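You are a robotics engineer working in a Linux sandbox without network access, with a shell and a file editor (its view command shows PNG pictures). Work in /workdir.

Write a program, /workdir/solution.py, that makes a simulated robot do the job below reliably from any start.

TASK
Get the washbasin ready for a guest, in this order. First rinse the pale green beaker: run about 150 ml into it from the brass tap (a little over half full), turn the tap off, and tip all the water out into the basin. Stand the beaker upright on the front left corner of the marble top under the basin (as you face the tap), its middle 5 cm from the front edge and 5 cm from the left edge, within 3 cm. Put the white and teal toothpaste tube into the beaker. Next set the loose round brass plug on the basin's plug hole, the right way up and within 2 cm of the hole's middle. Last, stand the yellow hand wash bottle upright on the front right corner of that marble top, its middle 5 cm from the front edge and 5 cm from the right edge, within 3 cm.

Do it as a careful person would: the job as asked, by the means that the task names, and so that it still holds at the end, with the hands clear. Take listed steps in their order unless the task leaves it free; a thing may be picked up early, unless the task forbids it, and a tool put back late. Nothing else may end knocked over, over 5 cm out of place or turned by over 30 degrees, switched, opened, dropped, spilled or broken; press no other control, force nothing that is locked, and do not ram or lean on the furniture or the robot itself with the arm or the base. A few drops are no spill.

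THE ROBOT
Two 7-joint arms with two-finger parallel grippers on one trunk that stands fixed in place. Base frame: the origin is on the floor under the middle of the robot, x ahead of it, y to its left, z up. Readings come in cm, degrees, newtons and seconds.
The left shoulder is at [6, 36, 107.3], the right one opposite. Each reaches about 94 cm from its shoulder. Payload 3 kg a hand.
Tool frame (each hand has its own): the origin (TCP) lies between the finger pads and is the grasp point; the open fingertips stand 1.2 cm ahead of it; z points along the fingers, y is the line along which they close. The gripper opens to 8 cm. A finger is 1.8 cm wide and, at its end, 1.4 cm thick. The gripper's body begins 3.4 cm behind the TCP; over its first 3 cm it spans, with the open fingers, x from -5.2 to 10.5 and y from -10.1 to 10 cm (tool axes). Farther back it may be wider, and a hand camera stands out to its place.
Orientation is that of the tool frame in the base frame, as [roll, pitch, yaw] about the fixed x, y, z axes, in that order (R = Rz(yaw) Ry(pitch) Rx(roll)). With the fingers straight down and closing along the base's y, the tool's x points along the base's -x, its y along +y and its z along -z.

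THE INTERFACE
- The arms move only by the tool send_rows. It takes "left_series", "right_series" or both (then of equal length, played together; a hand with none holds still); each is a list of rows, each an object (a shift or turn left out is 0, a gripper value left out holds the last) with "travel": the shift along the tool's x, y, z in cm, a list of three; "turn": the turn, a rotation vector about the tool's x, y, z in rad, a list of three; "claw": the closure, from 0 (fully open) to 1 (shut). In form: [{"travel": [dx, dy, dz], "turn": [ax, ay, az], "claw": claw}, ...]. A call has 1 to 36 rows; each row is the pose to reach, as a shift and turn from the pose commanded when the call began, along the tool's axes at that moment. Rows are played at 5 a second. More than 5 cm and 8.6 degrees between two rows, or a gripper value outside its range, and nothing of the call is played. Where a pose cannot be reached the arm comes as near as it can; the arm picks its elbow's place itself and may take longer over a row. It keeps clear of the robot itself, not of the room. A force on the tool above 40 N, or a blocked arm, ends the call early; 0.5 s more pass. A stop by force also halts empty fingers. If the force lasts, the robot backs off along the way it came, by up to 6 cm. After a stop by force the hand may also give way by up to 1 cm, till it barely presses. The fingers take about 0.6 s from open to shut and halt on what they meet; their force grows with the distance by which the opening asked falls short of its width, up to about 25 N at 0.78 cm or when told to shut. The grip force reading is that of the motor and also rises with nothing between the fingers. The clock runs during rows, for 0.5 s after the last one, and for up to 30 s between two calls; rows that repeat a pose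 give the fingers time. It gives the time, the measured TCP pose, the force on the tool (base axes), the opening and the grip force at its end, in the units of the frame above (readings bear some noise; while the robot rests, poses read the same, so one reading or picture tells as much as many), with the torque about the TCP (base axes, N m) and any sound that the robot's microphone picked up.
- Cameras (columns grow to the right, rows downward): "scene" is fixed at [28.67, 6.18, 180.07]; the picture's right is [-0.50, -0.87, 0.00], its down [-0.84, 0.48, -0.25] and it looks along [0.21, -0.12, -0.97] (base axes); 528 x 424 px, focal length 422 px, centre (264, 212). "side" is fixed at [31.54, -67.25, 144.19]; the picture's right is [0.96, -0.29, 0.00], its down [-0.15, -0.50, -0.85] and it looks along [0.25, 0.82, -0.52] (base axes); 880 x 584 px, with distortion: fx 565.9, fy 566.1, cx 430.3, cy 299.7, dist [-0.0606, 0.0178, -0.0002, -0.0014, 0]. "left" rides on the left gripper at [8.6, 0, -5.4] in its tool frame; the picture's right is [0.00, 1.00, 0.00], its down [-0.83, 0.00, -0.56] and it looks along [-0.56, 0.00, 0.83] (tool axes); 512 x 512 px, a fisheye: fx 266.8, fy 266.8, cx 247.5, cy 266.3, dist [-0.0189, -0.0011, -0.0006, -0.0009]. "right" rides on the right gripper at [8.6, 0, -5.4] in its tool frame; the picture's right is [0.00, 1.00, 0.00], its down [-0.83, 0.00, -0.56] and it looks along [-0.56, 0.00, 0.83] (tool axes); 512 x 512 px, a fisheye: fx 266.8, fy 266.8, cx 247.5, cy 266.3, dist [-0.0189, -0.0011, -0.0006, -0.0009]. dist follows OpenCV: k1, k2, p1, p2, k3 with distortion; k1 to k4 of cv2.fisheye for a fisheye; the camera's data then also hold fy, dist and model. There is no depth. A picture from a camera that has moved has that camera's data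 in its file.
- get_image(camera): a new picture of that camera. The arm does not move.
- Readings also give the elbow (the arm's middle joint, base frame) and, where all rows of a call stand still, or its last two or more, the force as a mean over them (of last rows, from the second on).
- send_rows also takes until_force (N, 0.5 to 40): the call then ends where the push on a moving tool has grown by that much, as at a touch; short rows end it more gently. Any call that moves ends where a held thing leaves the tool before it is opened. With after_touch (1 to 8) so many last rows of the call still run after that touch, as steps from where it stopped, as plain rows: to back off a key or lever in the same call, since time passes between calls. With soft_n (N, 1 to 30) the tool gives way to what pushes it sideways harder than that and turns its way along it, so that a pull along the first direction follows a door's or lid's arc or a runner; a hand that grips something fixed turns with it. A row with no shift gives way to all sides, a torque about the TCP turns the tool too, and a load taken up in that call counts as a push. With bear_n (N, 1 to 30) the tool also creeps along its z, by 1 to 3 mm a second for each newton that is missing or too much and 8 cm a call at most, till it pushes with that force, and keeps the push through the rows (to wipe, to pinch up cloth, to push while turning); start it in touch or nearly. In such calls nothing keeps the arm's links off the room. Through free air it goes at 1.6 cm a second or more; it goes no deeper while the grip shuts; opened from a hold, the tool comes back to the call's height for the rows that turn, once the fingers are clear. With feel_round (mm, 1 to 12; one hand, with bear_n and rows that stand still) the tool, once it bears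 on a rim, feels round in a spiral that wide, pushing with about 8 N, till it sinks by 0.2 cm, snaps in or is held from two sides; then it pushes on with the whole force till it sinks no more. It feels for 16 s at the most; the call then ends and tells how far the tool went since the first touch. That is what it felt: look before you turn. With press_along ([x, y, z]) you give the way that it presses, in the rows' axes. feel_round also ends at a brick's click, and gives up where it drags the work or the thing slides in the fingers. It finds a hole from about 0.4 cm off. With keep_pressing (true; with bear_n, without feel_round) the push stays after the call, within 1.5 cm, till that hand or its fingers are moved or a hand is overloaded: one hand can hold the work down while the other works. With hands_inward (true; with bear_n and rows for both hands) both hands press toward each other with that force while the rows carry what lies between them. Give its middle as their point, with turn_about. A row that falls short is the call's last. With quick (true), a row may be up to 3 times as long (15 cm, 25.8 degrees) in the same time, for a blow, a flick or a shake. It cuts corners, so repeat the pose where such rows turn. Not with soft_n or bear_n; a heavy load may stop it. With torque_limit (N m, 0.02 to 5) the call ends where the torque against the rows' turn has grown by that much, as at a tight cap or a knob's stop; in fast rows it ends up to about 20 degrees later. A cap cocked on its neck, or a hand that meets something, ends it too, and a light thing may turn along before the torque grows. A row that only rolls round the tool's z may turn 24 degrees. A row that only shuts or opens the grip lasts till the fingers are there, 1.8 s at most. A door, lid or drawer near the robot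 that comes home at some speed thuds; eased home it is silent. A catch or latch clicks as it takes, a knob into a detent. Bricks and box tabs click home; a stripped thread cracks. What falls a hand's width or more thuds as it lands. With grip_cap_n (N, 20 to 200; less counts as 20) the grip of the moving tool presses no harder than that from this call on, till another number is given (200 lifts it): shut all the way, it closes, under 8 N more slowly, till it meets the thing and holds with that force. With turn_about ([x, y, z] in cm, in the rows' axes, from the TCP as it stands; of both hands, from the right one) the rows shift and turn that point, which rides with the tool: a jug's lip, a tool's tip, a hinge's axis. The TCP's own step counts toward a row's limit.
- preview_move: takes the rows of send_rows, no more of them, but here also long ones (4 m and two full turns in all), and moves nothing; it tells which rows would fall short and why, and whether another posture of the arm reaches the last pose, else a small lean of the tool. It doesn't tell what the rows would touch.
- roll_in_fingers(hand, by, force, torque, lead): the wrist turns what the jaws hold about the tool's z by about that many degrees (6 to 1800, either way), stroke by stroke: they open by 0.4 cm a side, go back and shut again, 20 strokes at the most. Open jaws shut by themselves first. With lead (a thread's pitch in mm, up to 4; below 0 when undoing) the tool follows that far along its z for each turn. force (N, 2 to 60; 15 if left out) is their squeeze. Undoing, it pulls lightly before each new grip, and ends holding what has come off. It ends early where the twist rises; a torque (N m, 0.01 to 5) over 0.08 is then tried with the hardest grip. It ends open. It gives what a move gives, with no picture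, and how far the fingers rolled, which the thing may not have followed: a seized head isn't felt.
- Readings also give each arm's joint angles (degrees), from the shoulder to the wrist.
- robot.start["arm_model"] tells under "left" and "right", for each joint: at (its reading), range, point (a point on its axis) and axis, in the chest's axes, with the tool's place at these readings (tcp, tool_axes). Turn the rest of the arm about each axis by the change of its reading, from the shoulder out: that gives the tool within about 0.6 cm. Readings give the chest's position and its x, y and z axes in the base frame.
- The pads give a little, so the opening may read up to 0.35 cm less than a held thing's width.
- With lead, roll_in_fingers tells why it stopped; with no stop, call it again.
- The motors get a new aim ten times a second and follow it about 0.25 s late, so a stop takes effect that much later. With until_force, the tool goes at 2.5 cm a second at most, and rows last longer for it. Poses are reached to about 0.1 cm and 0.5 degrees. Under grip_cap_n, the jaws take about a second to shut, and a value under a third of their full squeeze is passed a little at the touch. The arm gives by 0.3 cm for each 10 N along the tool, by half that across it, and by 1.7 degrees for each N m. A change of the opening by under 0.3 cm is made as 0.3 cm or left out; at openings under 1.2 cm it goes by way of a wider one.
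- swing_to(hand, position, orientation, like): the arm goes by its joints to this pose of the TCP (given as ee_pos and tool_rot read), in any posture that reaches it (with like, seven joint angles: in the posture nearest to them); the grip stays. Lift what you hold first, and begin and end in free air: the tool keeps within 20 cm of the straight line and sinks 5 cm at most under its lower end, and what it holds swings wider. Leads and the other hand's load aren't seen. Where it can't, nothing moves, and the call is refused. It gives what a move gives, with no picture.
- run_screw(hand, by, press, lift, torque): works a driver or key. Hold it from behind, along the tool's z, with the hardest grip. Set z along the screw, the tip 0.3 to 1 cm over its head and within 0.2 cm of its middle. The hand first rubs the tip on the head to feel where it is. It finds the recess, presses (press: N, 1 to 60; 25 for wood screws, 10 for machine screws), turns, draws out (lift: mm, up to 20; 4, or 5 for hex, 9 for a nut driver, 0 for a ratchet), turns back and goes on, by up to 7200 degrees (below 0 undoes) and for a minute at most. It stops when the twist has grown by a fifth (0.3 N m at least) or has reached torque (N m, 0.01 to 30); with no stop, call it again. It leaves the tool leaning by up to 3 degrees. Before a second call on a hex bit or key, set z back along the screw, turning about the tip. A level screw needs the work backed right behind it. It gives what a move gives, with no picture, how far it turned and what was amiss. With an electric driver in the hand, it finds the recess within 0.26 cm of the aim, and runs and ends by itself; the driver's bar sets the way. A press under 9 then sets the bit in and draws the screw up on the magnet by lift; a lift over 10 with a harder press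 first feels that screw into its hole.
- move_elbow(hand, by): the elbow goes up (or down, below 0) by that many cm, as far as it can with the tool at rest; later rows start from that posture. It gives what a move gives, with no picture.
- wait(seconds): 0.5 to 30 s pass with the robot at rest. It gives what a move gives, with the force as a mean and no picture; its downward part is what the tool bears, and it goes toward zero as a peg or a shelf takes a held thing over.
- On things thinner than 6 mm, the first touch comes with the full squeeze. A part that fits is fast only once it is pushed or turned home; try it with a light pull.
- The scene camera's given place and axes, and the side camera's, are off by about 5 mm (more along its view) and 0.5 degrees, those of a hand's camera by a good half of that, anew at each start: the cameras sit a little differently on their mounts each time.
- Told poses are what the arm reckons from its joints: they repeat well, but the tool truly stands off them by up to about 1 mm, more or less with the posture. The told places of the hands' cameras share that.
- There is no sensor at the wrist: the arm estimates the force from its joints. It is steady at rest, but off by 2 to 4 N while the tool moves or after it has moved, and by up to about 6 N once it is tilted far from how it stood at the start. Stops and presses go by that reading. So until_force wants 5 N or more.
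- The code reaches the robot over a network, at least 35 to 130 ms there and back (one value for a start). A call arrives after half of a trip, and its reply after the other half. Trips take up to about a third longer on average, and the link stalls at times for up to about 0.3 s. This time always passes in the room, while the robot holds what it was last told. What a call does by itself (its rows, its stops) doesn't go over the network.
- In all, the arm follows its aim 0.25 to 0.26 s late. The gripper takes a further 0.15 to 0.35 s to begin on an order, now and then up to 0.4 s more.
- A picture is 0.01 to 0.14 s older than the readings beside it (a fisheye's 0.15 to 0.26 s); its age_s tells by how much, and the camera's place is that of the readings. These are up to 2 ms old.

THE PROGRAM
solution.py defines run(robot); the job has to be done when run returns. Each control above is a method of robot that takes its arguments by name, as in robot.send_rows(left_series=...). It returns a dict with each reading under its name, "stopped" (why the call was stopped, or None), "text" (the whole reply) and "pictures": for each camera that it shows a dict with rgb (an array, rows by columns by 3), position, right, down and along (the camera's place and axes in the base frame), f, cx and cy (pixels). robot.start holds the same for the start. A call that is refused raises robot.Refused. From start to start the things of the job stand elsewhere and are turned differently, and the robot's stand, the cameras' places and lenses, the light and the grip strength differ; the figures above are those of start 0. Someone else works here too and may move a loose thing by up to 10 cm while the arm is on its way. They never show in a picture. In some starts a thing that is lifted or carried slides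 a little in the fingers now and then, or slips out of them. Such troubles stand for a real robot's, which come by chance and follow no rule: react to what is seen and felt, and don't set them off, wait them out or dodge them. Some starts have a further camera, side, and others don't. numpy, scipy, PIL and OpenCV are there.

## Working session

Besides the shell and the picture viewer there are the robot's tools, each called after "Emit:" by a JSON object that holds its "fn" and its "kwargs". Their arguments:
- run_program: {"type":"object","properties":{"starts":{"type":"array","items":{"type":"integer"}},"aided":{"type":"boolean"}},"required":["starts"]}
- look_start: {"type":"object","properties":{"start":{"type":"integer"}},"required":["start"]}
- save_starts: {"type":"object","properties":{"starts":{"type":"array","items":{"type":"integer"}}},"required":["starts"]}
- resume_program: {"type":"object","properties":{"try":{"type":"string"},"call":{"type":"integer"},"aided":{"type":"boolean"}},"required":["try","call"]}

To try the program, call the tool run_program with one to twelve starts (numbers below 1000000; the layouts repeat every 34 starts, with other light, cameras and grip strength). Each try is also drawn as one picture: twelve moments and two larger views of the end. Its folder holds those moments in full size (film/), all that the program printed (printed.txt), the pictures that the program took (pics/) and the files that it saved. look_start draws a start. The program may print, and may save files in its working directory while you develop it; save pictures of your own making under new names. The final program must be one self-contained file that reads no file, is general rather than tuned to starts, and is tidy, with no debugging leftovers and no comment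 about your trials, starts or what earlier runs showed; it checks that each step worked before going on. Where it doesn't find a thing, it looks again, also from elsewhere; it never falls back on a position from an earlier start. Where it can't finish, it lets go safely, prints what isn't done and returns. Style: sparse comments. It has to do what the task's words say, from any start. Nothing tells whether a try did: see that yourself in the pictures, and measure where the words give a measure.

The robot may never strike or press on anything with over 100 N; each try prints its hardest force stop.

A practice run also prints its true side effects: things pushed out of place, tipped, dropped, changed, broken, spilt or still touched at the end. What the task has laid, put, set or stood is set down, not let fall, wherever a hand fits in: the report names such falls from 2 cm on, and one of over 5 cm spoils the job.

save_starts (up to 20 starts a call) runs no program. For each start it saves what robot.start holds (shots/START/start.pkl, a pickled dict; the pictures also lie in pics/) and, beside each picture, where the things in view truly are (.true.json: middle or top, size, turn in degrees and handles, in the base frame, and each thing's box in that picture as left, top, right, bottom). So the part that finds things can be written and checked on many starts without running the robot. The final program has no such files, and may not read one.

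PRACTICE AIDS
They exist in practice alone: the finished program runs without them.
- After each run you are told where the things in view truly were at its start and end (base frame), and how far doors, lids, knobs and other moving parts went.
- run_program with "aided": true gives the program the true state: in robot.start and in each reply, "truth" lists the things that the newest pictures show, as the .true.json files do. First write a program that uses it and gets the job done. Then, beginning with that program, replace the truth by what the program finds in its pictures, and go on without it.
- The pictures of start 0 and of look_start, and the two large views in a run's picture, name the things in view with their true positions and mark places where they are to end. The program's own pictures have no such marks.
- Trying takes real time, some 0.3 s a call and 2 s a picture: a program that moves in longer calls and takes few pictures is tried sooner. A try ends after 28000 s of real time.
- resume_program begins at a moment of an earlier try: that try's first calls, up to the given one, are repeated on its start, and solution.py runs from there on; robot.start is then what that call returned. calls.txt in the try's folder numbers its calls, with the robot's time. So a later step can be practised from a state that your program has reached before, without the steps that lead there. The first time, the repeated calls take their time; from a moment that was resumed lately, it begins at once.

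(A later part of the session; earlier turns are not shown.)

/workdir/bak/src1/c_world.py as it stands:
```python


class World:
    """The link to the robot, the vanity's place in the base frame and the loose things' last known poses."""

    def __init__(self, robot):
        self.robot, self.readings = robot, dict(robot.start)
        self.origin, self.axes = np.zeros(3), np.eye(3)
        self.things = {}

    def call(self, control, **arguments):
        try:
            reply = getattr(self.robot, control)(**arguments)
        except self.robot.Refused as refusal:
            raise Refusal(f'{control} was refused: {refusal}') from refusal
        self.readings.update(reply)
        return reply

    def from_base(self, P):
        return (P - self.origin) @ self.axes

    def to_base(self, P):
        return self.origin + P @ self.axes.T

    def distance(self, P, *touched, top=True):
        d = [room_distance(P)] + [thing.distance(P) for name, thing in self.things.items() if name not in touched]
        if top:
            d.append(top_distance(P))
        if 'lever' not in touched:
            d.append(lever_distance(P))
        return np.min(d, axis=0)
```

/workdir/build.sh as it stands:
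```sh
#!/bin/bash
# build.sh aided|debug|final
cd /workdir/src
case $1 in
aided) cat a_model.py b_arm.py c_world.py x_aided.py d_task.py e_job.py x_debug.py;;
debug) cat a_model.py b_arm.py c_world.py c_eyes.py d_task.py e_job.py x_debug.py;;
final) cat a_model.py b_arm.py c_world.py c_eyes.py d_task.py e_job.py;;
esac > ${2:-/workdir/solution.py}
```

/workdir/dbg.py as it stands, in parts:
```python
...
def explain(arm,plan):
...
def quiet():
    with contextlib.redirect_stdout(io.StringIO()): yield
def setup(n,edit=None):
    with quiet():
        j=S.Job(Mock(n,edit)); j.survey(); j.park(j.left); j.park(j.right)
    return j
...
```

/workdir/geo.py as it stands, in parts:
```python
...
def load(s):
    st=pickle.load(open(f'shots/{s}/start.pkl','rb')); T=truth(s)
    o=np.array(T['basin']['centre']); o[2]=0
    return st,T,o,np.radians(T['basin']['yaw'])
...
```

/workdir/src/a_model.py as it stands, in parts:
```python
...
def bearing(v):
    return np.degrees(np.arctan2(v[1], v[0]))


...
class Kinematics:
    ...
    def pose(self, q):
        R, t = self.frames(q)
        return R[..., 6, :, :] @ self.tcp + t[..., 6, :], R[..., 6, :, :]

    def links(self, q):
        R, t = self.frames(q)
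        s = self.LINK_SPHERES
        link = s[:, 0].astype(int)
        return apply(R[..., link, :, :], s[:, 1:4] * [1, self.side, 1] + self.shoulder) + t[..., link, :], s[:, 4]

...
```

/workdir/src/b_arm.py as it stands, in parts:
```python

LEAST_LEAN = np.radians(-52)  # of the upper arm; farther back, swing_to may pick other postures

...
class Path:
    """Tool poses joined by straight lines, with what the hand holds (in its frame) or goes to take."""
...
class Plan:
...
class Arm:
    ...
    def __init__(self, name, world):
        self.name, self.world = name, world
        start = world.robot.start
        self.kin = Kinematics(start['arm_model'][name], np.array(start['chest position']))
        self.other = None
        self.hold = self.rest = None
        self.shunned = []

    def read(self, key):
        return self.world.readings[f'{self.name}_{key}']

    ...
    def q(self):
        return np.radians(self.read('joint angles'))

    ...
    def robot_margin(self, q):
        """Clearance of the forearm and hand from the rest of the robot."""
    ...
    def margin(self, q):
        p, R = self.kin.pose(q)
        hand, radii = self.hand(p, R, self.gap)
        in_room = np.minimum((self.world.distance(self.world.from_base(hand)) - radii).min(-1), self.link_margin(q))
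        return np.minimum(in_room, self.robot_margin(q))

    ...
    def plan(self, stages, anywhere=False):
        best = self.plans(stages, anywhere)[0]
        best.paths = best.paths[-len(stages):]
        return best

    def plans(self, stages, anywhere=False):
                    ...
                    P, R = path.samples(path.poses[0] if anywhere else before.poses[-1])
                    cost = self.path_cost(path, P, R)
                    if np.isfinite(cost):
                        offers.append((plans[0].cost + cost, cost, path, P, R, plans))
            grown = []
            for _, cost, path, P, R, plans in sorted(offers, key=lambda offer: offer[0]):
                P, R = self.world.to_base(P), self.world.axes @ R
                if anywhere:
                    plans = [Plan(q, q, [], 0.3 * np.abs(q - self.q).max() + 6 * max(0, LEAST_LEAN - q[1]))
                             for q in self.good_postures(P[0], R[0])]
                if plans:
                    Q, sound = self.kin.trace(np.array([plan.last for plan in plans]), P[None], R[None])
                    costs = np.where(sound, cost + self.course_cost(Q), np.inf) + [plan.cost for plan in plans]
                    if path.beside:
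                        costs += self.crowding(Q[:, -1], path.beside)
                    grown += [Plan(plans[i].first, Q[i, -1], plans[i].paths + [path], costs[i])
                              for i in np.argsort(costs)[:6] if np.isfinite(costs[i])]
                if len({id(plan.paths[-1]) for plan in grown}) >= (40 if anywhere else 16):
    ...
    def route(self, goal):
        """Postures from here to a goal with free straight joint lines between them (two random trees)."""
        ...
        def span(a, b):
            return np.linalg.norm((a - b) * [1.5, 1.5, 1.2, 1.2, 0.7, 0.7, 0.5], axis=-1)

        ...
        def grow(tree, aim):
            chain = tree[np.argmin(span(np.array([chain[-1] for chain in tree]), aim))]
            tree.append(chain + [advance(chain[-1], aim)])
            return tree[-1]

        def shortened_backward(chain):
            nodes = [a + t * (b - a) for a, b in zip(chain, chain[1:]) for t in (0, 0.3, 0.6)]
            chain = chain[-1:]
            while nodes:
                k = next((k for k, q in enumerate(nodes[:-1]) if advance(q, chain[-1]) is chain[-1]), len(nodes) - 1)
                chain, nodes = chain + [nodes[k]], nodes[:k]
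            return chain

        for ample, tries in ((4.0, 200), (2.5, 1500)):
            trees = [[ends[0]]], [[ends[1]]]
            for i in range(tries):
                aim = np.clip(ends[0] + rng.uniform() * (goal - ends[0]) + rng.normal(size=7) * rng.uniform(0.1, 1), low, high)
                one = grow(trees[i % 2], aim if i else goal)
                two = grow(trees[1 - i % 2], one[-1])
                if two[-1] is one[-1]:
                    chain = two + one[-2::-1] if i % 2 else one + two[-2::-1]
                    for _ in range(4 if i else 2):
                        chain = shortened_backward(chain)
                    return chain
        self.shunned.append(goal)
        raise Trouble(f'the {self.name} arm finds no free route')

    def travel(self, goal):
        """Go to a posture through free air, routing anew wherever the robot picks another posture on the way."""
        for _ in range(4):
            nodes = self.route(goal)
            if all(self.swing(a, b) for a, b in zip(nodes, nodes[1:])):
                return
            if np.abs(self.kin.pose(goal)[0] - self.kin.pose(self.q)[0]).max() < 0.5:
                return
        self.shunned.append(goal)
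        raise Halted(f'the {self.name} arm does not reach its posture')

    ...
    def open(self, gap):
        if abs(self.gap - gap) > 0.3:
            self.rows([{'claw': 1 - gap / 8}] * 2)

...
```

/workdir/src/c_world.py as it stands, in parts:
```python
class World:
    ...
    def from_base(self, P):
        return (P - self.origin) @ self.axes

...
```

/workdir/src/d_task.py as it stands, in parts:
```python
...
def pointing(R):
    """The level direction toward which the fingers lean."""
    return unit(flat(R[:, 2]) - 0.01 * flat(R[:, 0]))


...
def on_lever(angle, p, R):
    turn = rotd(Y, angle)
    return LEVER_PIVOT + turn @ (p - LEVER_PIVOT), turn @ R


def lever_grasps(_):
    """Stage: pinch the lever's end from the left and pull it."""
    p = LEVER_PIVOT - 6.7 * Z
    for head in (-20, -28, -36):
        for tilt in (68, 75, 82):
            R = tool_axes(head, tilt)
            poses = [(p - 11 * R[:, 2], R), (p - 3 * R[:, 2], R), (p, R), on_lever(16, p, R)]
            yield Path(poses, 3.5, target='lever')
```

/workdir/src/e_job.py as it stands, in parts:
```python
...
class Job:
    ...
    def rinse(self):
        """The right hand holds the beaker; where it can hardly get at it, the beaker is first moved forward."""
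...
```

```bash
cd /workdir; cat > t6.py <<'E'
from dbg import *
n=int(sys.argv[1])
j=setup(n)
with quiet():
    S.Job.fill=lambda s: 1/0
    try: j.rinse()
    except ZeroDivisionError as e: pass
print('right',np.degrees(j.right.q).round(),j.right.pose[0],S.bearing(S.pointing(j.right.pose[1])))
print('left',np.degrees(j.left.q).round(), j.left.margin(j.left.q))
for pl in j.lever_plans[::3]: print('%.1f'%pl.cost,np.degrees(pl.first).round(),j.left.robot_margin(pl.first).round(1),j.left.robot_margin(pl.last).round(1))
for k in range(4):
  pl=j.left.plan([S.lever_grasps],anywhere=True); explain(j.left,pl); print(j.left.margin(pl.first))
  t=time.time()
  try: r=j.left.route(pl.first); print(np.degrees(r).round(), min(j.left.margin(np.linspace(a,b,30)).min() for a,b in zip(r,r[1:])))
  except S.Trouble as e: print(e)
  print(time.time()-t); j.left.shunned.append(pl.first)
print(j.world.from_base(j.right.kin.links(j.right.q)[0]).round()[[3,6,8,10,13]])
print(j.world.from_base(j.left.kin.links(pl.first)[0]).round()[[0,3,6,8,10,13]])
E
python3 t6.py 33
```

```text
right [  -6.   45.   59.  109. -156.   37.  -55.] [ 1.51 -1.47 97.8 ] -6.018595034442365
left [-30. -50.   0. 130.   0.  95.   0.] 7.660544024276312
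2.7 [ -24.  -37.   41.  163. -135.   31. -191.] 0.5 3.6
3.3 [ 150.   41. -138.  158. -137.   17. -191.] 2.4 3.6
5.1 [ 142.   45. -130.  156. -143.   12. -179.] 2.4 3.6
5.7 [   9.  -33.    0.  167. -151.   40. -200.] 1.6 3.8
6.5 [ -17.  -36.   30.  165. -155.   33. -182.] 1.6 3.8
6.9 [ 148.   41. -127.  160. -115.   29. -200.] 0.3 3.0
8.6 [ 156.   38. -143.  164. -157.   31. -176.] 1.6 3.8
8.7 [ -14.  -35.   25.  161. -130.   25. -206.] 2.4 3.6
9.4 [ 143.   41. -137.  152. -138.    4. -191.] 4.3 3.6
11.6 [  -7.  -33.   10.  156. -144.   13. -206.] 4.9 4.4
15.2 [ 125.   56. -117.  144. -143.   -9. -167.] 1.1 2.5
18.5 [ -56.  -56.   65.  142. -153.   -9. -155.] 1.0 2.5
total 5.9 [ 142   45 -130  156 -143   12 -179]
  head  -31 tilt  61 own 0.0 pc 0.4 around 1.6 top 19.0 | slack 18(j5) q4 138 link 3.2 robot 2.3 elbow 26 cc 4.5 [ 125   19 -124  138 -144    7 -187]
2.391016671486984
[[ -30.  -50.    0.  130.    0.   95.    0.]
 [  -4.  -44.  -13.  145.  -11.  112.  -21.]
 [   8.  -42.  -27.  158.  -33.   93.  -74.]
 [  32.   -1.  -44.  165.  -47.   65.  -85.]
 [ 115.   63. -106.  163. -138.   -4. -161.]
 [ 121.   49. -119.  159. -118.   21. -157.]
 [ 142.   45. -130.  156. -143.   12. -179.]] 2.391016671486984
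28.419149160385132
total 5.9 [ -38  -45   50  156 -143   12 -179]
  head  -31 tilt  61 own 0.0 pc 0.4 around 1.6 top 19.0 | slack 18(j5) q4 138 link 3.2 robot 2.3 elbow 26 cc 4.5 [ -55  -19   56  138 -144    7 -187]
2.3894261708962965
[[ -30.  -50.    0.  130.    0.   95.    0.]
 [  -6.  -51.   42.  119.  -17.  102.  -29.]
 [ -29.  -45.   41.  151. -112.   22. -144.]
 [ -38.  -44.   36.  150. -131.   17. -165.]
 [ -38.  -45.   50.  156. -143.   12. -179.]] 2.3894261708962965
1.4578917026519775
total 6.1 [ -30  -41   42  158 -137   17 -191]
  head  -31 tilt  61 own 0.0 pc 0.4 around 1.6 top 19.0 | slack 11(j7) q4 140 link 4.6 robot 2.3 elbow 28 cc 4.6 [ -42  -15   43  140 -137   11 -198]
2.39002038301731
[[ -30.  -50.    0.  130.    0.   95.    0.]
 [  -5.  -50.   40.  119.  -14.  104.  -30.]
 [ -21.  -45.   38.  157.  -88.   39. -134.]
 [ -31.  -40.   33.  155. -129.   20. -182.]
 [ -30.  -41.   42.  158. -137.   17. -191.]] 2.39002038301731
0.9756920337677002
total 6.1 [ 150   41 -138  158 -137   17 -191]
  head  -31 tilt  61 own 0.0 pc 0.4 around 1.6 top 19.0 | slack 11(j7) q4 140 link 4.6 robot 2.3 elbow 28 cc 4.6 [ 138   15 -137  140 -137   11 -198]
2.3915774571682995
[[ -30.  -50.    0.  130.    0.   95.    0.]
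 [ -11.  -47.    4.  125.   -3.  103.  -18.]
 [ 130.  -14.  -26.   60.  -70.   77.  -89.]
 [ 155.   41. -129.  112. -148.   56. -200.]
 [ 150.   41. -138.  158. -137.   17. -191.]] 2.291754529473696
20.842867851257324
[[-50. -23. 124.]
 [-34. -17. 123.]
 [-27. -15. 110.]
 [-19. -11. 104.]
 [-22.   1. 105.]]
[[-26.  48. 113.]
 [-34.  48. 137.]
 [-26.  33. 134.]
 [-14.  34. 126.]
 [ -6.  29. 120.]
 [-15.  24. 114.]]
```

```bash
cd /workdir; python3 - <<'E'
p='src/b_arm.py'; s=open(p).read()
s=s.replace("""                    plans = [Plan(q, q, [], 0.3 * np.abs(q - self.q).max() + 6 * max(0, LEAST_LEAN - q[1]))
""","""                    plans = [Plan(q, q, [], np.abs(q - self.q) @ JOINT_WEIGHTS / 6 + 6 * max(0, LEAST_LEAN - q[1]))
""")
s=s.replace("(a - b) * [1.5, 1.5, 1.2, 1.2, 0.7, 0.7, 0.5]","(a - b) * JOINT_WEIGHTS")
s=s.replace("LEAST_LEAN = np","JOINT_WEIGHTS = np.array([1.5, 1.5, 1.2, 1.2, 0.7, 0.7, 0.5])\nLEAST_LEAN = np")
s=s.replace("""                one = grow(trees[i % 2], aim if i else goal)
""","""                one = grow(trees[i % 2], known[i // 2] if i < 2 * len(known) else aim)
""")
s=s.replace("""        for ample, tries in ((4.0, 200)""","""        known = [goal] + self.trail[::-1]
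        for ample, tries in ((4.0, 200)""")
s=s.replace("""            nodes = self.route(goal)
""","""            nodes = self.trail = self.route(goal)
""")
s=s.replace("        self.shunned = []\n","        self.shunned, self.trail = [], []\n")
open(p,'w').write(s)
p='src/d_task.py'; s=open(p).read()
s=s.replace("""            poses = [(p - 11 * R[:, 2], R), (p - 3 * R[:, 2], R), (p, R), on_lever(16, p, R)]
            yield Path(poses, 3.5, target='lever')
""","""            poses = [(p - 8 * R[:, 2], R), (p - 3 * R[:, 2], R), (p, R), on_lever(16, p, R)]
            yield Path(poses, 3.5, target='lever')
""")
open(p,'w').write(s)
E
(python3 mock.py 16 26 1 6 > v/m1.txt 2>&1 & python3 mock.py 28 33 25 14 > v/m2.txt 2>&1; wait); cat v/m1.txt v/m2.txt | cut -c1-330
```

```text
16  67s calls 167 r0.70 r0.70 l0.60 r18.60 r11.48 r15.12 l9.06 l7.90 l2.32 r11.49 r10.51 r8.54 r8.44 l4.55 r2.69 r0.27 r0.79 r0.26 r0.24 r0.15 r6.10 r5.47 r5.21 r4.93 f l4.08 l2.69 l1.53  
26  68s calls 145 r0.72 r1.00 l1.16 r20.82 r29.21 r19.09 r20.82 r19.49 r13.13 r11.05 l4.17 r7.76 r4.42 r1.13 r0.33 r0.31 r0.25 r5.22 r4.51 r4.44 r4.30 r2.28 r1.23 r0.94  
1  66s calls 156 r0.60 r2.30 l0.91 r39.18 r9.48 r8.25 l2.28 l1.51 l0.45 r9.43 r8.35 r6.18 r4.01 l3.31 r2.56 r0.72 r1.12 r0.28 r0.25 r0.15 r6.74 r5.89 r5.85 r5.53 r2.40 r1.99 r0.97  
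6  70s calls 142 r0.69 r0.99 l1.17 r18.70 r29.17 r19.14 r18.70 r17.55 r15.00 r14.08 l6.25 r4.45 r0.46 r0.93 r0.25 r0.23 r0.14 r5.15 r4.52 r4.45 r4.32 r2.86 r2.42 r0.95  
28  50s calls 139 r0.70 r0.61 l0.90 r11.85 r11.85 r10.83 r8.99 r8.92 l5.05 r2.53 r0.15 r0.76 r0.21 r0.19 r0.11 r6.35 r5.48 r5.04 r4.48 r2.70 r2.31 r0.83  
33  61s calls 146 r0.79 r0.73 l1.23 r21.85 r19.27 r28.00 r21.85 r20.71 r13.25 r10.09 l5.65 r3.12 r0.39 r0.87 r0.22 r0.21 r0.12 r5.90 r5.13 r5.04 r4.83 r2.99 r2.69 r0.89  
25  76s calls 166 r0.72 r0.99 l1.17 r26.56 r29.14 r19.12 l6.48 l5.32 l1.84 r18.50 r17.12 r11.23 r7.93 l4.09 r5.12 r1.84 r0.98 r0.30 r0.27 r0.18 r5.34 r4.50 r4.44 r4.30 r2.02 r1.19 r0.67  
14  77s calls 168 r0.69 r0.99 l1.17 r26.44 r29.27 r19.15 l6.45 l5.28 l1.80 r19.14 r17.10 r11.22 r7.92 l4.08 r5.11 r1.84 r0.98 r0.30 r0.27 r0.18 r6.29 r5.70 r5.33 r4.83 r3.00 r2.22 r1.48  
```

```bash
cd /workdir; ./build.sh aided
```

```text
(no output)
```

Emit:
{"fn": "run_program", "kwargs": {"starts": [4,5,7,9,16,18,23,24,25,28,31,33], "aided": true}}

```text
start 4: the program ran to its end; ended at 380 s after 191 calls; force stops 0; side effects: none; picture: runs/013_start4/film.png
truly, at the start (base frame, cm): rinsing beaker middle [54.5, 23.2, 81.0], turned 0.0 degrees; basin middle [65.4, 4.4, 83.9], turned 0.0 degrees; vanity top middle [64.6, 3.9, 76.0], turned 0.0 degrees; toothpaste tube middle [49.0, -15.0, 84.8], turned 0.0 degrees; basin plug middle [64.7, -15.1, 78.1], turned -177.0 degrees; plug hole top [65.4, 4.4, 78.7], turned 0.0 degrees; hand wash bottle middle [74.4, -15.7, 85.0], turned -93.0 degrees; temperature knob middle [82.0, 12.3, 112.2], turned to 0.0 degrees (shut -45.0, open 45.0); bottle cap middle [74.4, -15.7, 93.0], turned -93.0 degrees; tap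 lever middle [81.0, 12.3, 107.1], turned to 0.0 degrees (shut 0.0, open 48.0)
truly, at the end (base frame, cm): rinsing beaker middle [49.2, 22.3, 81.0], turned 30.0 degrees; basin middle [65.4, 4.4, 83.9], turned 0.0 degrees; vanity top middle [64.6, 3.9, 76.0], turned 0.0 degrees; toothpaste tube middle [49.2, 22.3, 85.3], turned 0.0 degrees; basin plug middle [65.4, 4.4, 80.2], turned 162.0 degrees; plug hole top [65.4, 4.4, 78.7], turned 0.0 degrees; hand wash bottle middle [49.3, -14.4, 85.0], turned -93.0 degrees
truly, parts that move: temperature knob turns from -45 (shut) to 45 (open) degrees: 0 at the start, -1.2 to 0 on the way, -0.2 at the end; tap lever turns from 0 (shut) to 48 (open) degrees: 0 at the start, 0 to 9.6 on the way, -0 at the end; vanity drawer slides from 0 (shut) to 300 (open) mm: 0 at the start, 0 to 0 on the way, 0 at the end
FILLED 12.6 151

start 5: the program ran to its end; ended at 347 s after 184 calls; force stops 0; side effects: none; picture: runs/013_start5/film.png
truly, at the start (base frame, cm): rinsing beaker middle [38.7, 17.4, 81.0], turned 72.0 degrees; basin middle [55.4, -0.6, 83.9], turned 0.0 degrees; vanity top middle [54.6, -1.1, 76.0], turned 0.0 degrees; toothpaste tube middle [39.0, -20.0, 84.8], turned 0.0 degrees; basin plug middle [49.0, -21.0, 78.1], turned 0.0 degrees; plug hole top [55.4, -0.6, 78.7], turned 0.0 degrees; hand wash bottle middle [68.6, -19.1, 85.0], turned -84.0 degrees; temperature knob middle [72.0, 7.3, 112.2], turned to 0.0 degrees (shut -45.0, open 45.0); tap lever middle [71.0, 7.3, 107.1], turned to 0.0 degrees (shut 0.0, open 48.0); bottle cap middle [68.6, -19.1, 93.0], turned -84.0 degrees
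truly, at the end (base frame, cm): rinsing beaker middle [39.2, 17.3, 81.0], turned 57.0 degrees; basin middle [55.4, -0.6, 83.9], turned 0.0 degrees; vanity top middle [54.6, -1.1, 76.0], turned 0.0 degrees; toothpaste tube middle [39.2, 17.3, 85.3], turned 30.0 degrees; basin plug middle [55.4, -0.6, 80.2], turned -31.0 degrees; plug hole top [55.4, -0.6, 78.7], turned 0.0 degrees; hand wash bottle middle [39.2, -19.5, 85.0], turned -144.0 degrees; bar of soap middle [29.3, -82.0, 79.0], turned -90.0 degrees; bottle cap middle [39.2, -19.5, 93.0], turned -144.0 degrees; soap dish middle [29.3, -82.0, 77.8], turned -90.0 degrees
truly, parts that move: temperature knob turns from -45 (shut) to 45 (open) degrees: 0 at the start, -0.8 to 0.2 on the way, 0.2 at the end; tap lever turns from 0 (shut) to 48 (open) degrees: 0 at the start, 0 to 10.4 on the way, -0 at the end; vanity drawer slides from 0 (shut) to 300 (open) mm: 0 at the start, 0 to 0 on the way, 0 at the end
FILLED 14.1 149

start 7: the program ran to its end; ended at 400 s after 207 calls; force stops 0; side effects: none; picture: runs/013_start7/film.png
truly, at the start (base frame, cm): rinsing beaker middle [57.9, 19.4, 81.0], turned -5.0 degrees; basin middle [65.4, -0.6, 83.9], turned 0.0 degrees; vanity top middle [64.6, -1.1, 76.0], turned 0.0 degrees; toothpaste tube middle [49.0, -20.0, 84.8], turned 0.0 degrees; basin plug middle [57.1, -21.1, 78.1], turned 82.0 degrees; plug hole top [65.4, -0.6, 78.7], turned 0.0 degrees; hand wash bottle middle [72.3, -21.8, 85.0], turned -3.0 degrees; temperature knob middle [82.0, 7.3, 112.2], turned to 0.0 degrees (shut -45.0, open 45.0); tap lever middle [81.0, 7.3, 107.1], turned to 0.0 degrees (shut 0.0, open 48.0); bottle cap middle [72.3, -21.8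, 93.0], turned -3.0 degrees
truly, at the end (base frame, cm): rinsing beaker middle [49.2, 17.2, 81.0], turned 10.0 degrees; basin middle [65.4, -0.6, 83.9], turned 0.0 degrees; vanity top middle [64.6, -1.1, 76.0], turned 0.0 degrees; toothpaste tube middle [49.2, 17.2, 85.3], turned 0.0 degrees; basin plug middle [65.4, -0.5, 80.2], turned 77.0 degrees; plug hole top [65.4, -0.6, 78.7], turned 0.0 degrees; hand wash bottle middle [49.3, -19.4, 85.0], turned -4.0 degrees
truly, parts that move: temperature knob turns from -45 (shut) to 45 (open) degrees: 0 at the start, -0.4 to 0.5 on the way, 0.5 at the end; tap lever turns from 0 (shut) to 48 (open) degrees: 0 at the start, 0 to 9.7 on the way, -0 at the end; vanity drawer slides from 0 (shut) to 300 (open) mm: 0 at the start, 0 to 0 on the way, 0 at the end
FILLED 13.7 151 | Trouble: the right arm stopped: stopped in row 11 (right hand): the held thing left the tool; the commanded po | the plug is not in the fingers | SLID plug [-0.1  0.1 -0.7] 0 0 | SLID plug [-0.1 -0.  -0.7] 12 12

start 9: the program ran to its end; ended at 369 s after 193 calls; force stops 0; side effects: none; picture: runs/013_start9/film.png
truly, at the start (base frame, cm): rinsing beaker middle [42.9, 18.4, 81.0], turned -167.0 degrees; basin middle [55.4, -0.6, 83.9], turned 0.0 degrees; vanity top middle [54.6, -1.1, 76.0], turned 0.0 degrees; toothpaste tube middle [39.0, -20.0, 84.8], turned 0.0 degrees; basin plug middle [49.0, -21.0, 78.1], turned 0.0 degrees; plug hole top [55.4, -0.6, 78.7], turned 0.0 degrees; hand wash bottle middle [69.9, -21.7, 85.0], turned -2.0 degrees; temperature knob middle [72.0, 7.3, 112.2], turned to 0.0 degrees (shut -45.0, open 45.0); tap lever middle [71.0, 7.3, 107.1], turned to 0.0 degrees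 (shut 0.0, open 48.0); bottle cap middle [69.9, -21.7, 93.0], turned -2.0 degrees
truly, at the end (base frame, cm): rinsing beaker middle [39.3, 17.2, 81.0], turned -171.0 degrees; basin middle [55.4, -0.6, 83.9], turned 0.0 degrees; vanity top middle [54.6, -1.1, 76.0], turned 0.0 degrees; toothpaste tube middle [39.4, 17.2, 85.3], turned 30.0 degrees; basin plug middle [55.4, -0.6, 80.2], turned -73.0 degrees; plug hole top [55.4, -0.6, 78.7], turned 0.0 degrees; hand wash bottle middle [39.2, -19.5, 85.0], turned 88.0 degrees; bar of soap middle [27.1, -82.0, 79.0], turned -90.0 degrees; bottle cap middle [39.2, -19.5, 93.0], turned 88.0 degrees; soap dish middle [27.1, -82.0, 77.8], turned -90.0 degrees
truly, parts that move: temperature knob turns from -45 (shut) to 45 (open) degrees: 0 at the start, -0.3 to 0.9 on the way, 0.9 at the end; tap lever turns from 0 (shut) to 48 (open) degrees: 0 at the start, 0 to 9.6 on the way, 0 at the end; vanity drawer slides from 0 (shut) to 300 (open) mm: 0 at the start, 0 to 0 on the way, 0 at the end
FILLED 12.8 149

start 16: the program ran to its end; ended at 236 s after 114 calls; force stops 0; side effects: none; picture: runs/013_start16/film.png
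truly, at the start (base frame, cm): rinsing beaker middle [39.8, 30.2, 81.0], turned 45.0 degrees; basin middle [60.8, 24.6, 83.9], turned 45.0 degrees; vanity top middle [60.6, 23.7, 76.0], turned 45.0 degrees; toothpaste tube middle [62.9, -0.7, 84.8], turned 45.0 degrees; basin plug middle [70.7, 5.7, 78.1], turned 45.0 degrees; plug hole top [60.8, 24.6, 78.7], turned 45.0 degrees; hand wash bottle middle [82.4, 19.9, 85.0], turned -125.0 degrees; temperature knob middle [66.9, 41.9, 112.2], turned to 0.0 degrees (shut -45.0, open 45.0); tap lever middle [66.3, 41.2, 107.1], turned to 0.0 degrees (shut 0.0, open 48.0)
truly, at the end (base frame, cm): rinsing beaker middle [39.8, 30.2, 81.0], turned 45.0 degrees; basin middle [60.8, 24.6, 83.9], turned 45.0 degrees; vanity top middle [60.6, 23.7, 76.0], turned 45.0 degrees; toothpaste tube middle [62.9, -0.7, 84.8], turned 45.0 degrees; basin plug middle [70.7, 5.7, 78.1], turned 45.0 degrees; plug hole top [60.8, 24.6, 78.7], turned 45.0 degrees; hand wash bottle middle [82.4, 19.9, 85.0], turned -125.0 degrees; temperature knob middle [66.9, 41.9, 112.2], turned to 0.0 degrees (shut -45.0, open 45.0); tap lever middle [66.3, 41.2, 107.1], turned to 0.0 degrees (shut 0.0, open 48.0)
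truly, parts that move: temperature knob turns from -45 (shut) to 45 (open) degrees: 0 at the start, 0 to 0 on the way, 0 at the end; tap lever turns from 0 (shut) to 48 (open) degrees: 0 at the start, 0 to 0 on the way, 0 at the end
Trouble: the left arm stopped: fell short | Trouble: the left arm stopped: fell short | Trouble: the left arm stopped: fell short | Trouble: the left arm stopped: fell short | Not done: rinse the beaker | Not done: stand the beaker on the front left corner | Not done: put the tube into the beaker | Not done: set the plug on the plug hole | Not done: stand the bottle on the front right corner

start 18: the program ran to its end; ended at 350 s after 182 calls; force stops 0; side effects: none; picture: runs/013_start18/film.png
truly, at the start (base frame, cm): rinsing beaker middle [59.5, 23.2, 81.0], turned 0.0 degrees; basin middle [70.4, 4.4, 83.9], turned 0.0 degrees; vanity top middle [69.6, 3.9, 76.0], turned 0.0 degrees; toothpaste tube middle [54.0, -15.0, 84.8], turned 0.0 degrees; basin plug middle [51.6, -8.3, 78.1], turned 180.0 degrees; plug hole top [70.4, 4.4, 78.7], turned 0.0 degrees; hand wash bottle middle [79.2, -17.0, 85.0], turned -176.0 degrees; temperature knob middle [87.0, 12.3, 112.2], turned to 0.0 degrees (shut -45.0, open 45.0); tap lever middle [86.0, 12.3, 107.1], turned to 0.0 degrees (shut 0.0, open 48.0); bottle cap middle [79.2, -17.0, 93.0], turned -176.0 degrees
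truly, at the end (base frame, cm): rinsing beaker middle [54.2, 22.4, 81.0], turned 16.0 degrees; basin middle [70.4, 4.4, 83.9], turned 0.0 degrees; vanity top middle [69.6, 3.9, 76.0], turned 0.0 degrees; toothpaste tube middle [54.2, 22.3, 85.3], turned 0.0 degrees; basin plug middle [70.4, 4.4, 80.2], turned -180.0 degrees; plug hole top [70.4, 4.4, 78.7], turned 0.0 degrees; hand wash bottle middle [54.2, -14.5, 85.0], turned 169.0 degrees; bottle cap middle [54.2, -14.5, 93.0], turned 169.0 degrees
truly, parts that move: temperature knob turns from -45 (shut) to 45 (open) degrees: 0 at the start, 0 to 1 on the way, 1 at the end; tap lever turns from 0 (shut) to 48 (open) degrees: 0 at the start, 0 to 10 on the way, -0 at the end; vanity drawer slides from 0 (shut) to 300 (open) mm: 0 at the start, 0 to 0 on the way, 0 at the end
FILLED 14.6 150

start 23: the program ran to its end; ended at 352 s after 186 calls; force stops 0; side effects: none; picture: runs/013_start23/film.png
truly, at the start (base frame, cm): rinsing beaker middle [46.1, 12.4, 81.0], turned 104.0 degrees; basin middle [60.4, -5.6, 83.9], turned 0.0 degrees; vanity top middle [59.6, -6.1, 76.0], turned 0.0 degrees; toothpaste tube middle [44.0, -25.0, 84.8], turned 0.0 degrees; basin plug middle [55.0, -27.3, 78.1], turned 92.0 degrees; plug hole top [60.4, -5.6, 78.7], turned 0.0 degrees; hand wash bottle middle [77.3, -24.1, 85.0], turned -98.0 degrees; temperature knob middle [77.0, 2.3, 112.2], turned to 0.0 degrees (shut -45.0, open 45.0); tap lever middle [76.0, 2.3, 107.1], turned to 0.0 degrees (shut 0.0, open 48.0); bottle cap middle [77.3, -24.1, 93.0], turned -98.0 degrees
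truly, at the end (base frame, cm): rinsing beaker middle [44.3, 12.2, 81.0], turned 101.0 degrees; basin middle [60.4, -5.6, 83.9], turned 0.0 degrees; vanity top middle [59.6, -6.1, 76.0], turned 0.0 degrees; toothpaste tube middle [44.3, 12.1, 85.3], turned 0.0 degrees; basin plug middle [60.4, -5.5, 80.2], turned 56.0 degrees; plug hole top [60.4, -5.6, 78.7], turned 0.0 degrees; hand wash bottle middle [44.3, -24.4, 85.0], turned -23.0 degrees
truly, parts that move: temperature knob turns from -45 (shut) to 45 (open) degrees: 0 at the start, -0.3 to 0.8 on the way, 0.8 at the end; tap lever turns from 0 (shut) to 48 (open) degrees: 0 at the start, 0 to 10 on the way, 0 at the end; vanity drawer slides from 0 (shut) to 300 (open) mm: 0 at the start, 0 to 0 on the way, 0 at the end
FILLED 13.6 150

start 24: the program ran to its end; ended at 414 s after 210 calls; force stops 0; side effects: none; picture: runs/013_start24/film.png
truly, at the start (base frame, cm): rinsing beaker middle [53.5, 24.1, 81.0], turned 175.0 degrees; basin middle [60.4, 4.4, 83.9], turned 0.0 degrees; vanity top middle [59.6, 3.9, 76.0], turned 0.0 degrees; toothpaste tube middle [43.3, -15.1, 84.8], turned -158.0 degrees; basin plug middle [54.0, -16.0, 78.1], turned 0.0 degrees; plug hole top [60.4, 4.4, 78.7], turned 0.0 degrees; hand wash bottle middle [70.9, -16.1, 85.0], turned 85.0 degrees; temperature knob middle [77.0, 12.3, 112.2], turned to 0.0 degrees (shut -45.0, open 45.0); tap lever middle [76.0, 12.3, 107.1], turned to 0.0 degrees (shut 0.0, open 48.0); bottle cap middle [70.9, -16.1, 93.0], turned 85.0 degrees
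truly, at the end (base frame, cm): rinsing beaker middle [44.2, 22.6, 81.0], turned -165.0 degrees; basin middle [60.4, 4.4, 83.9], turned 0.0 degrees; vanity top middle [59.6, 3.9, 76.0], turned 0.0 degrees; toothpaste tube middle [44.2, 22.5, 85.3], turned -158.0 degrees; basin plug middle [60.4, 4.4, 80.2], turned -29.0 degrees; plug hole top [60.4, 4.4, 78.7], turned 0.0 degrees; hand wash bottle middle [44.3, -14.4, 85.0], turned 84.0 degrees
truly, parts that move: temperature knob turns from -45 (shut) to 45 (open) degrees: 0 at the start, 0 to 1.7 on the way, 1.7 at the end; tap lever turns from 0 (shut) to 48 (open) degrees: 0 at the start, 0 to 9.8 on the way, 0 at the end; vanity drawer slides from 0 (shut) to 300 (open) mm: 0 at the start, 0 to 0 on the way, 0 at the end
SLID beaker [0.  0.1 0.6] 5 0 | FILLED 13.4 151 | SLID beaker [0.3 0.  1.1] 3 0 | SLID beaker [0.3 0.1 1.1] 3 0 | SLID tube [-0. -0. -1.] 1 0

start 25: the program ran to its end; ended at 437 s after 229 calls; force stops 0; side effects: none; picture: runs/013_start25/film.png
truly, at the start (base frame, cm): rinsing beaker middle [32.7, 16.0, 81.0], turned 45.0 degrees; basin middle [53.7, 10.5, 83.9], turned 45.0 degrees; vanity top middle [53.5, 9.5, 76.0], turned 45.0 degrees; toothpaste tube middle [55.9, -14.9, 84.8], turned 45.0 degrees; basin plug middle [63.6, -8.5, 78.1], turned 45.0 degrees; plug hole top [53.7, 10.5, 78.7], turned 45.0 degrees; hand wash bottle middle [72.1, 1.3, 85.0], turned 57.0 degrees; temperature knob middle [59.9, 27.7, 112.2], turned to 0.0 degrees (shut -45.0, open 45.0); tap lever middle [59.2, 27.1, 107.1], turned to 0.0 degrees (shut 0.0, open 48.0); bottle cap middle [72.1, 1.3, 93.0], turned 57.0 degrees
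truly, at the end (base frame, cm): rinsing beaker middle [29.8, 11.8, 81.0], turned 50.0 degrees; basin middle [53.7, 10.5, 83.9], turned 45.0 degrees; vanity top middle [53.5, 9.5, 76.0], turned 45.0 degrees; toothpaste tube middle [29.9, 12.0, 85.3], turned 45.0 degrees; basin plug middle [53.7, 10.5, 80.2], turned 41.0 degrees; plug hole top [53.7, 10.5, 78.7], turned 45.0 degrees; hand wash bottle middle [55.6, -14.3, 85.0], turned 57.0 degrees; temperature knob middle [59.9, 27.7, 112.2], turned to 1.2 degrees (shut -45.0, open 45.0); tap lever middle [59.1, 27.1, 107.1], turned to -0.0 degrees (shut 0.0, open 48.0)
truly, parts that move: temperature knob turns from -45 (shut) to 45 (open) degrees: 0 at the start, 0 to 1.2 on the way, 1.2 at the end; tap lever turns from 0 (shut) to 48 (open) degrees: 0 at the start, 0 to 10.1 on the way, -0 at the end; vanity drawer slides from 0 (shut) to 300 (open) mm: 0 at the start, 0 to 0 on the way, 0 at the end
FILLED 15.1 151 | SLID tube [ 0.6  0.  -1.4] 3 0 | SLID tube [ 0.6 -0.1 -1.8] 3 0 | Trouble: the right arm stopped: stopped in row 4 (right hand): the held thing left the tool; the commanded pos | the plug is not in the fingers | SLID plug [ 0.1  0.1 -0.1] 4 0

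start 28: the program ran to its end; ended at 371 s after 187 calls; force stops 0; side effects: none; picture: runs/013_start28/film.png
truly, at the start (base frame, cm): rinsing beaker middle [36.6, 21.3, 81.0], turned 123.0 degrees; basin middle [60.8, 17.5, 83.9], turned 45.0 degrees; vanity top middle [60.6, 16.6, 76.0], turned 45.0 degrees; toothpaste tube middle [62.9, -7.8, 84.8], turned 45.0 degrees; basin plug middle [71.6, 0.2, 78.1], turned -48.0 degrees; plug hole top [60.8, 17.5, 78.7], turned 45.0 degrees; hand wash bottle middle [78.1, 5.9, 85.0], turned 138.0 degrees; temperature knob middle [66.9, 34.8, 112.2], turned to 0.0 degrees (shut -45.0, open 45.0); tap lever middle [66.3, 34.1, 107.1], turned to 0.0 degrees (shut 0.0, open 48.0)
truly, at the end (base frame, cm): rinsing beaker middle [36.9, 19.0, 81.0], turned 125.0 degrees; basin middle [60.8, 17.5, 83.9], turned 45.0 degrees; vanity top middle [60.6, 16.6, 76.0], turned 45.0 degrees; toothpaste tube middle [36.9, 18.9, 85.3], turned 45.0 degrees; basin plug middle [60.8, 17.6, 80.2], turned -81.0 degrees; plug hole top [60.8, 17.5, 78.7], turned 45.0 degrees; hand wash bottle middle [62.7, -7.2, 85.0], turned 138.0 degrees; temperature knob middle [66.9, 34.8, 112.2], turned to 0.4 degrees (shut -45.0, open 45.0); tap lever middle [66.2, 34.2, 107.1], turned to -0.0 degrees (shut 0.0, open 48.0)
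truly, parts that move: temperature knob turns from -45 (shut) to 45 (open) degrees: 0 at the start, -0.2 to 0.5 on the way, 0.4 at the end; tap lever turns from 0 (shut) to 48 (open) degrees: 0 at the start, 0 to 10 on the way, -0 at the end
FILLED 14.1 151 | SLID beaker [ 0.2 -0.1  0.7] 1 0 | SLID beaker [ 0.1 -0.   0.8] 1 0

start 31: the program ran to its end; ended at 368 s after 186 calls; force stops 0; side effects: none; picture: runs/013_start31/film.png
truly, at the start (base frame, cm): rinsing beaker middle [59.5, 23.2, 81.0], turned 0.0 degrees; basin middle [70.4, 4.4, 83.9], turned 0.0 degrees; vanity top middle [69.6, 3.9, 76.0], turned 0.0 degrees; toothpaste tube middle [54.0, -15.0, 84.8], turned 0.0 degrees; basin plug middle [51.6, -7.4, 78.1], turned 4.0 degrees; plug hole top [70.4, 4.4, 78.7], turned 0.0 degrees; hand wash bottle middle [83.3, -16.2, 85.0], turned 178.0 degrees; bottle cap middle [83.3, -16.2, 93.0], turned 178.0 degrees; temperature knob middle [87.0, 12.3, 112.2], turned to 0.0 degrees (shut -45.0, open 45.0); tap lever middle [86.0, 12.3, 107.1], turned to 0.0 degrees (shut 0.0, open 48.0)
truly, at the end (base frame, cm): rinsing beaker middle [54.2, 22.2, 81.0], turned 15.0 degrees; basin middle [70.4, 4.4, 83.9], turned 0.0 degrees; vanity top middle [69.6, 3.9, 76.0], turned 0.0 degrees; toothpaste tube middle [54.2, 22.2, 85.3], turned 0.0 degrees; basin plug middle [70.4, 4.5, 80.2], turned 9.0 degrees; plug hole top [70.4, 4.4, 78.7], turned 0.0 degrees; hand wash bottle middle [54.3, -14.5, 85.0], turned 178.0 degrees; bottle cap middle [54.3, -14.5, 93.0], turned 178.0 degrees
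truly, parts that move: temperature knob turns from -45 (shut) to 45 (open) degrees: 0 at the start, -0.5 to 0.7 on the way, 0.7 at the end; tap lever turns from 0 (shut) to 48 (open) degrees: 0 at the start, 0 to 9.7 on the way, -0 at the end; vanity drawer slides from 0 (shut) to 300 (open) mm: 0 at the start, 0 to 0 on the way, 0 at the end
FILLED 13.9 150 | Trouble: the plug has been moved

start 33: the program ran to its end; ended at 385 s after 190 calls; force stops 0; side effects: none; picture: runs/013_start33/film.png
truly, at the start (base frame, cm): rinsing beaker middle [33.4, 25.3, 81.0], turned 54.0 degrees; basin middle [53.7, 17.5, 83.9], turned 45.0 degrees; vanity top middle [53.5, 16.6, 76.0], turned 45.0 degrees; toothpaste tube middle [55.9, -7.8, 84.8], turned 45.0 degrees; basin plug middle [65.7, 0.5, 78.1], turned -128.0 degrees; plug hole top [53.7, 17.5, 78.7], turned 45.0 degrees; hand wash bottle middle [76.2, 13.8, 85.0], turned -39.0 degrees; temperature knob middle [59.9, 34.8, 112.2], turned to 0.0 degrees (shut -45.0, open 45.0); tap lever middle [59.2, 34.2, 107.1], turned to 0.0 degrees (shut 0.0, open 48.0)
truly, at the end (base frame, cm): rinsing beaker middle [29.6, 18.7, 81.0], turned 54.0 degrees; basin middle [53.7, 17.5, 83.9], turned 45.0 degrees; vanity top middle [53.5, 16.6, 76.0], turned 45.0 degrees; toothpaste tube middle [29.5, 18.6, 85.3], turned 45.0 degrees; basin plug middle [53.7, 17.6, 80.2], turned -158.0 degrees; plug hole top [53.7, 17.5, 78.7], turned 45.0 degrees; hand wash bottle middle [55.5, -7.3, 85.0], turned -24.0 degrees; temperature knob middle [59.9, 34.8, 112.2], turned to 0.8 degrees (shut -45.0, open 45.0); tap lever middle [59.1, 34.2, 107.1], turned to -0.0 degrees (shut 0.0, open 48.0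)
truly, parts that move: temperature knob turns from -45 (shut) to 45 (open) degrees: 0 at the start, 0 to 0.8 on the way, 0.8 at the end; tap lever turns from 0 (shut) to 48 (open) degrees: 0 at the start, 0 to 10 on the way, -0 at the end; vanity drawer slides from 0 (shut) to 300 (open) mm: 0 at the start, 0 to 0 on the way, 0 at the end
FILLED 14.6 150
```

```bash
cd /workdir; for s in 7 25; do echo == $s; grep -B4 -A7 'left the tool; the commanded pose is now the measured one' runs/013_start$s/log.txt | grep -v plan | cut -c1-150 | head -14; done; echo == 31; grep -B7 -A1 'been moved' runs/013_start31/log.txt | cut -c1-150; echo == 16; grep -B7 -m1 'Trouble' runs/013_start16/log.txt | cut -c1-170; python3 - <<'E'
import pickle
L,P=pickle.load(open('/workdir/runs/013_start16/xlog.pkl','rb'))
for c,k,q,r in L:
    if c=='send_rows' and 'left_series' in k and len(k['left_series'])>3: print(r['text'][-400:]); break
E
```

```text
== 7
#141 289.2 carry<move_over_rim<set_plug r [ -8.2 -20.5  81. ] q [  62   32  -43  132   97   32 -115] F [-2.4, -0.5, -3.3] gap 1.65 29.8    
#142 291.2 carry<move_over_rim<set_plug r [-11.4 -18.4  81.1] q [  65   29  -42  136  101   29 -116] F [0.8, -0.6, -2.4] gap 1.65 29.4    
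#143 293.3 carry<move_over_rim<set_plug r [-14.4 -16.2  81.1] q [  69   26  -40  139  105   25 -118] F [1.6, -1.2, -2.3] gap 1.65 29.9    
#144 295.9 carry<move_over_rim<set_plug r [-14.4 -16.3  88.4] q [  74   11  -46  144   83   18 -101] F [-1.2, -2.4, -2.3] gap 0.0 21.7  stopped in row
Trouble: the right arm stopped: stopped in row 11 (right hand): the held thing left the tool; the commanded pose is now the measured one
the plug is not in the fingers
#146 297.5 open<recover r [-14.4 -16.3  88.3] q [  74   11  -46  144   83   18 -101] F [-1.2, -2.4, -2.0] gap 4.53 0.1    
#147 302.1 withdraw<recover r [-14.4 -16.2  98.4] q [ 62 -12 -39 152  24  15 -53] F [-0.3, 1.3, -2.6] gap 4.53 0.1    
#149 304.4 hop<<genexpr><<genexpr> r [ -9.9 -28.9 106.9] q [ 38 -16 -34 137  11  45 -63] F [1.2, 0.2, -2.7] gap 4.53 0.0 dq 1.5   
#153 308.2 hop<<genexpr><<genexpr> r [-17.5 -43.  114.3] q [  4 -25 -17 134   6  70 -31] F [-1.0, 0.8, -1.4] gap 4.53 0.1 dq 0.2   
== 25
#167 338.3 shut<pick<move_over_rim r [ -6.4 -20.4  79.6] q [   8   40   13  106   43   39 -120] F [0.0, -0.7, -0.1] gap 1.62 44.0    
   held plug [-0.  0.  0.] 0 0
#169 341.0 carry<move_over_rim<set_plug r [ -6.4 -20.4  81.1] q [   8   39   13  107   43   40 -119] F [-0.6, -0.2, -3.0] gap 0.0 34.1  stopped in row
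Trouble: the right arm stopped: stopped in row 4 (right hand): the held thing left the tool; the commanded pose is now the measured one
the plug is not in the fingers
#171 342.7 open<recover r [ -6.4 -20.4  81.1] q [   8   39   13  107   43   40 -119] F [-0.3, -0.1, -3.6] gap 4.49 0.0    
#172 347.3 withdraw<recover r [ -9.8 -27.5  87.3] q [   2   32   10  106   39   50 -119] F [0.1, 1.4, -3.8] gap 4.49 0.1    
#174 349.2 hop<<genexpr><<genexpr> r [ -9.9 -28.8 106.8] q [ -3  18  18  98  16  67 -98] F [1.5, 1.0, -2.7] gap 4.49 0.1 dq 0.3   
#178 353.3 hop<<genexpr><<genexpr> r [ -8.2 -25.8  97.6] q [   0   22   15  108   33   52 -106] F [1.2, 0.0, -0.9] gap 4.49 0.0 dq 0.8   
== 31
#134 281.4 hop<<genexpr><<genexpr> r [-20.1 -14.6  91.3] q [ 34   5  -2 143  57  18 -72] F [-2.2, 0.6, 2.0] gap 4.53 0.1 dq 2.1   
#135 282.8 hop<<genexpr><<genexpr> r [-20.9 -15.8  88.5] q [ 39   8  -6 143  72  14 -97] F [-0.9, -1.4, 2.1] gap 4.53 0.1 dq 1.9   
   true plug [-18.8 -11.8  78.1] 0
  plan right cost 5.87 t 0.9 [(62, 27, 0.0), (62, 27, 0.0), (62, 22, 0.5), (62, 22, 0.0)]
#137 285.9 pick<move_over_rim<set_plug r [-19.6 -13.4  83.1] q [  38   20   -2  135   88   12 -111] F [-0.8, -1.6, 2.0] gap 4.53 0.1    
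   true plug [-15.8 -16.   78.1] 0
#139 288.2 pick<move_over_rim<set_plug r [-21.  -15.8  88.5] q [ 38   8  -4 143  73  13 -98] F [-0.2, -0.9, 1.0] gap 4.53 0.1    
Trouble: the plug has been moved
  plan right cost 5.81 t 2.6 [(60, 27, 0.0), (60, 27, 0.0), (60, 22, 0.5), (60, 22, 0.0)]
== 16
#34 75.7 hop<<genexpr><<genexpr> l [-22.8  14.9  92.2] q [-10 -23  66 162 142  -5 -73] F [2.3, -0.6, -0.4] gap 8.0 0.0 dq 6.4   
#35 76.8 hop<hop<<genexpr> l [-21.5  19.5  91. ] q [ -9 -24  67 166 142  -9 -71] F [2.3, -1.3, -0.9] gap 8.0 0.0 dq 8.2   
#36 77.9 hop<hop<hop l [-20.9  22.   90.5] q [ -8 -24  67 168 143 -11 -70] F [2.5, -1.3, -1.3] gap 8.0 0.1 dq 8.5   
#37 79.5 hop<hop<hop l [-20.7  24.4  90. ] q [ -6 -23  67 170 144 -14 -69] F [2.0, -1.0, -1.0] gap 8.0 0.0    
   true beaker [-10.89  18.81  81.  ] 0
  plan left cost 11.94 t 0.2 [(-30, 30, 1.0), (-30, 30, 0.0), (-30, 30, 0.0)]
#39 80.9 pick<move_along_top<rinse l [-20.4  24.3  89.7] q [-10 -23  70 170 143 -13 -68] F [0.8, -0.5, -0.1] gap 8.0 0.0    
Trouble: the left arm stopped: fell short
.9]
right_contact_force: [0.8, 1.9, 0.6]
right_wrist_torque: [-0.02, -0.1, 0.18]
right_finger_gap: 8.0
right_gripper_force: 0.1
right_joint angles: [0.0, -34.8, 0.0, 129.8, 0.1, 95.2, 0.2]
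right_elbow: [-5.21, -36.0, 138.0]
left joints allow a turn about the tool's z of: [160.0, 0.0]
chest position: [0.02, -0.01, 107.32]
chest axes: [[1.0, 0.0, -0.0001], [0.0, 1.0, 0.0001], [0.0001, -0.0001, 1.0]]
```

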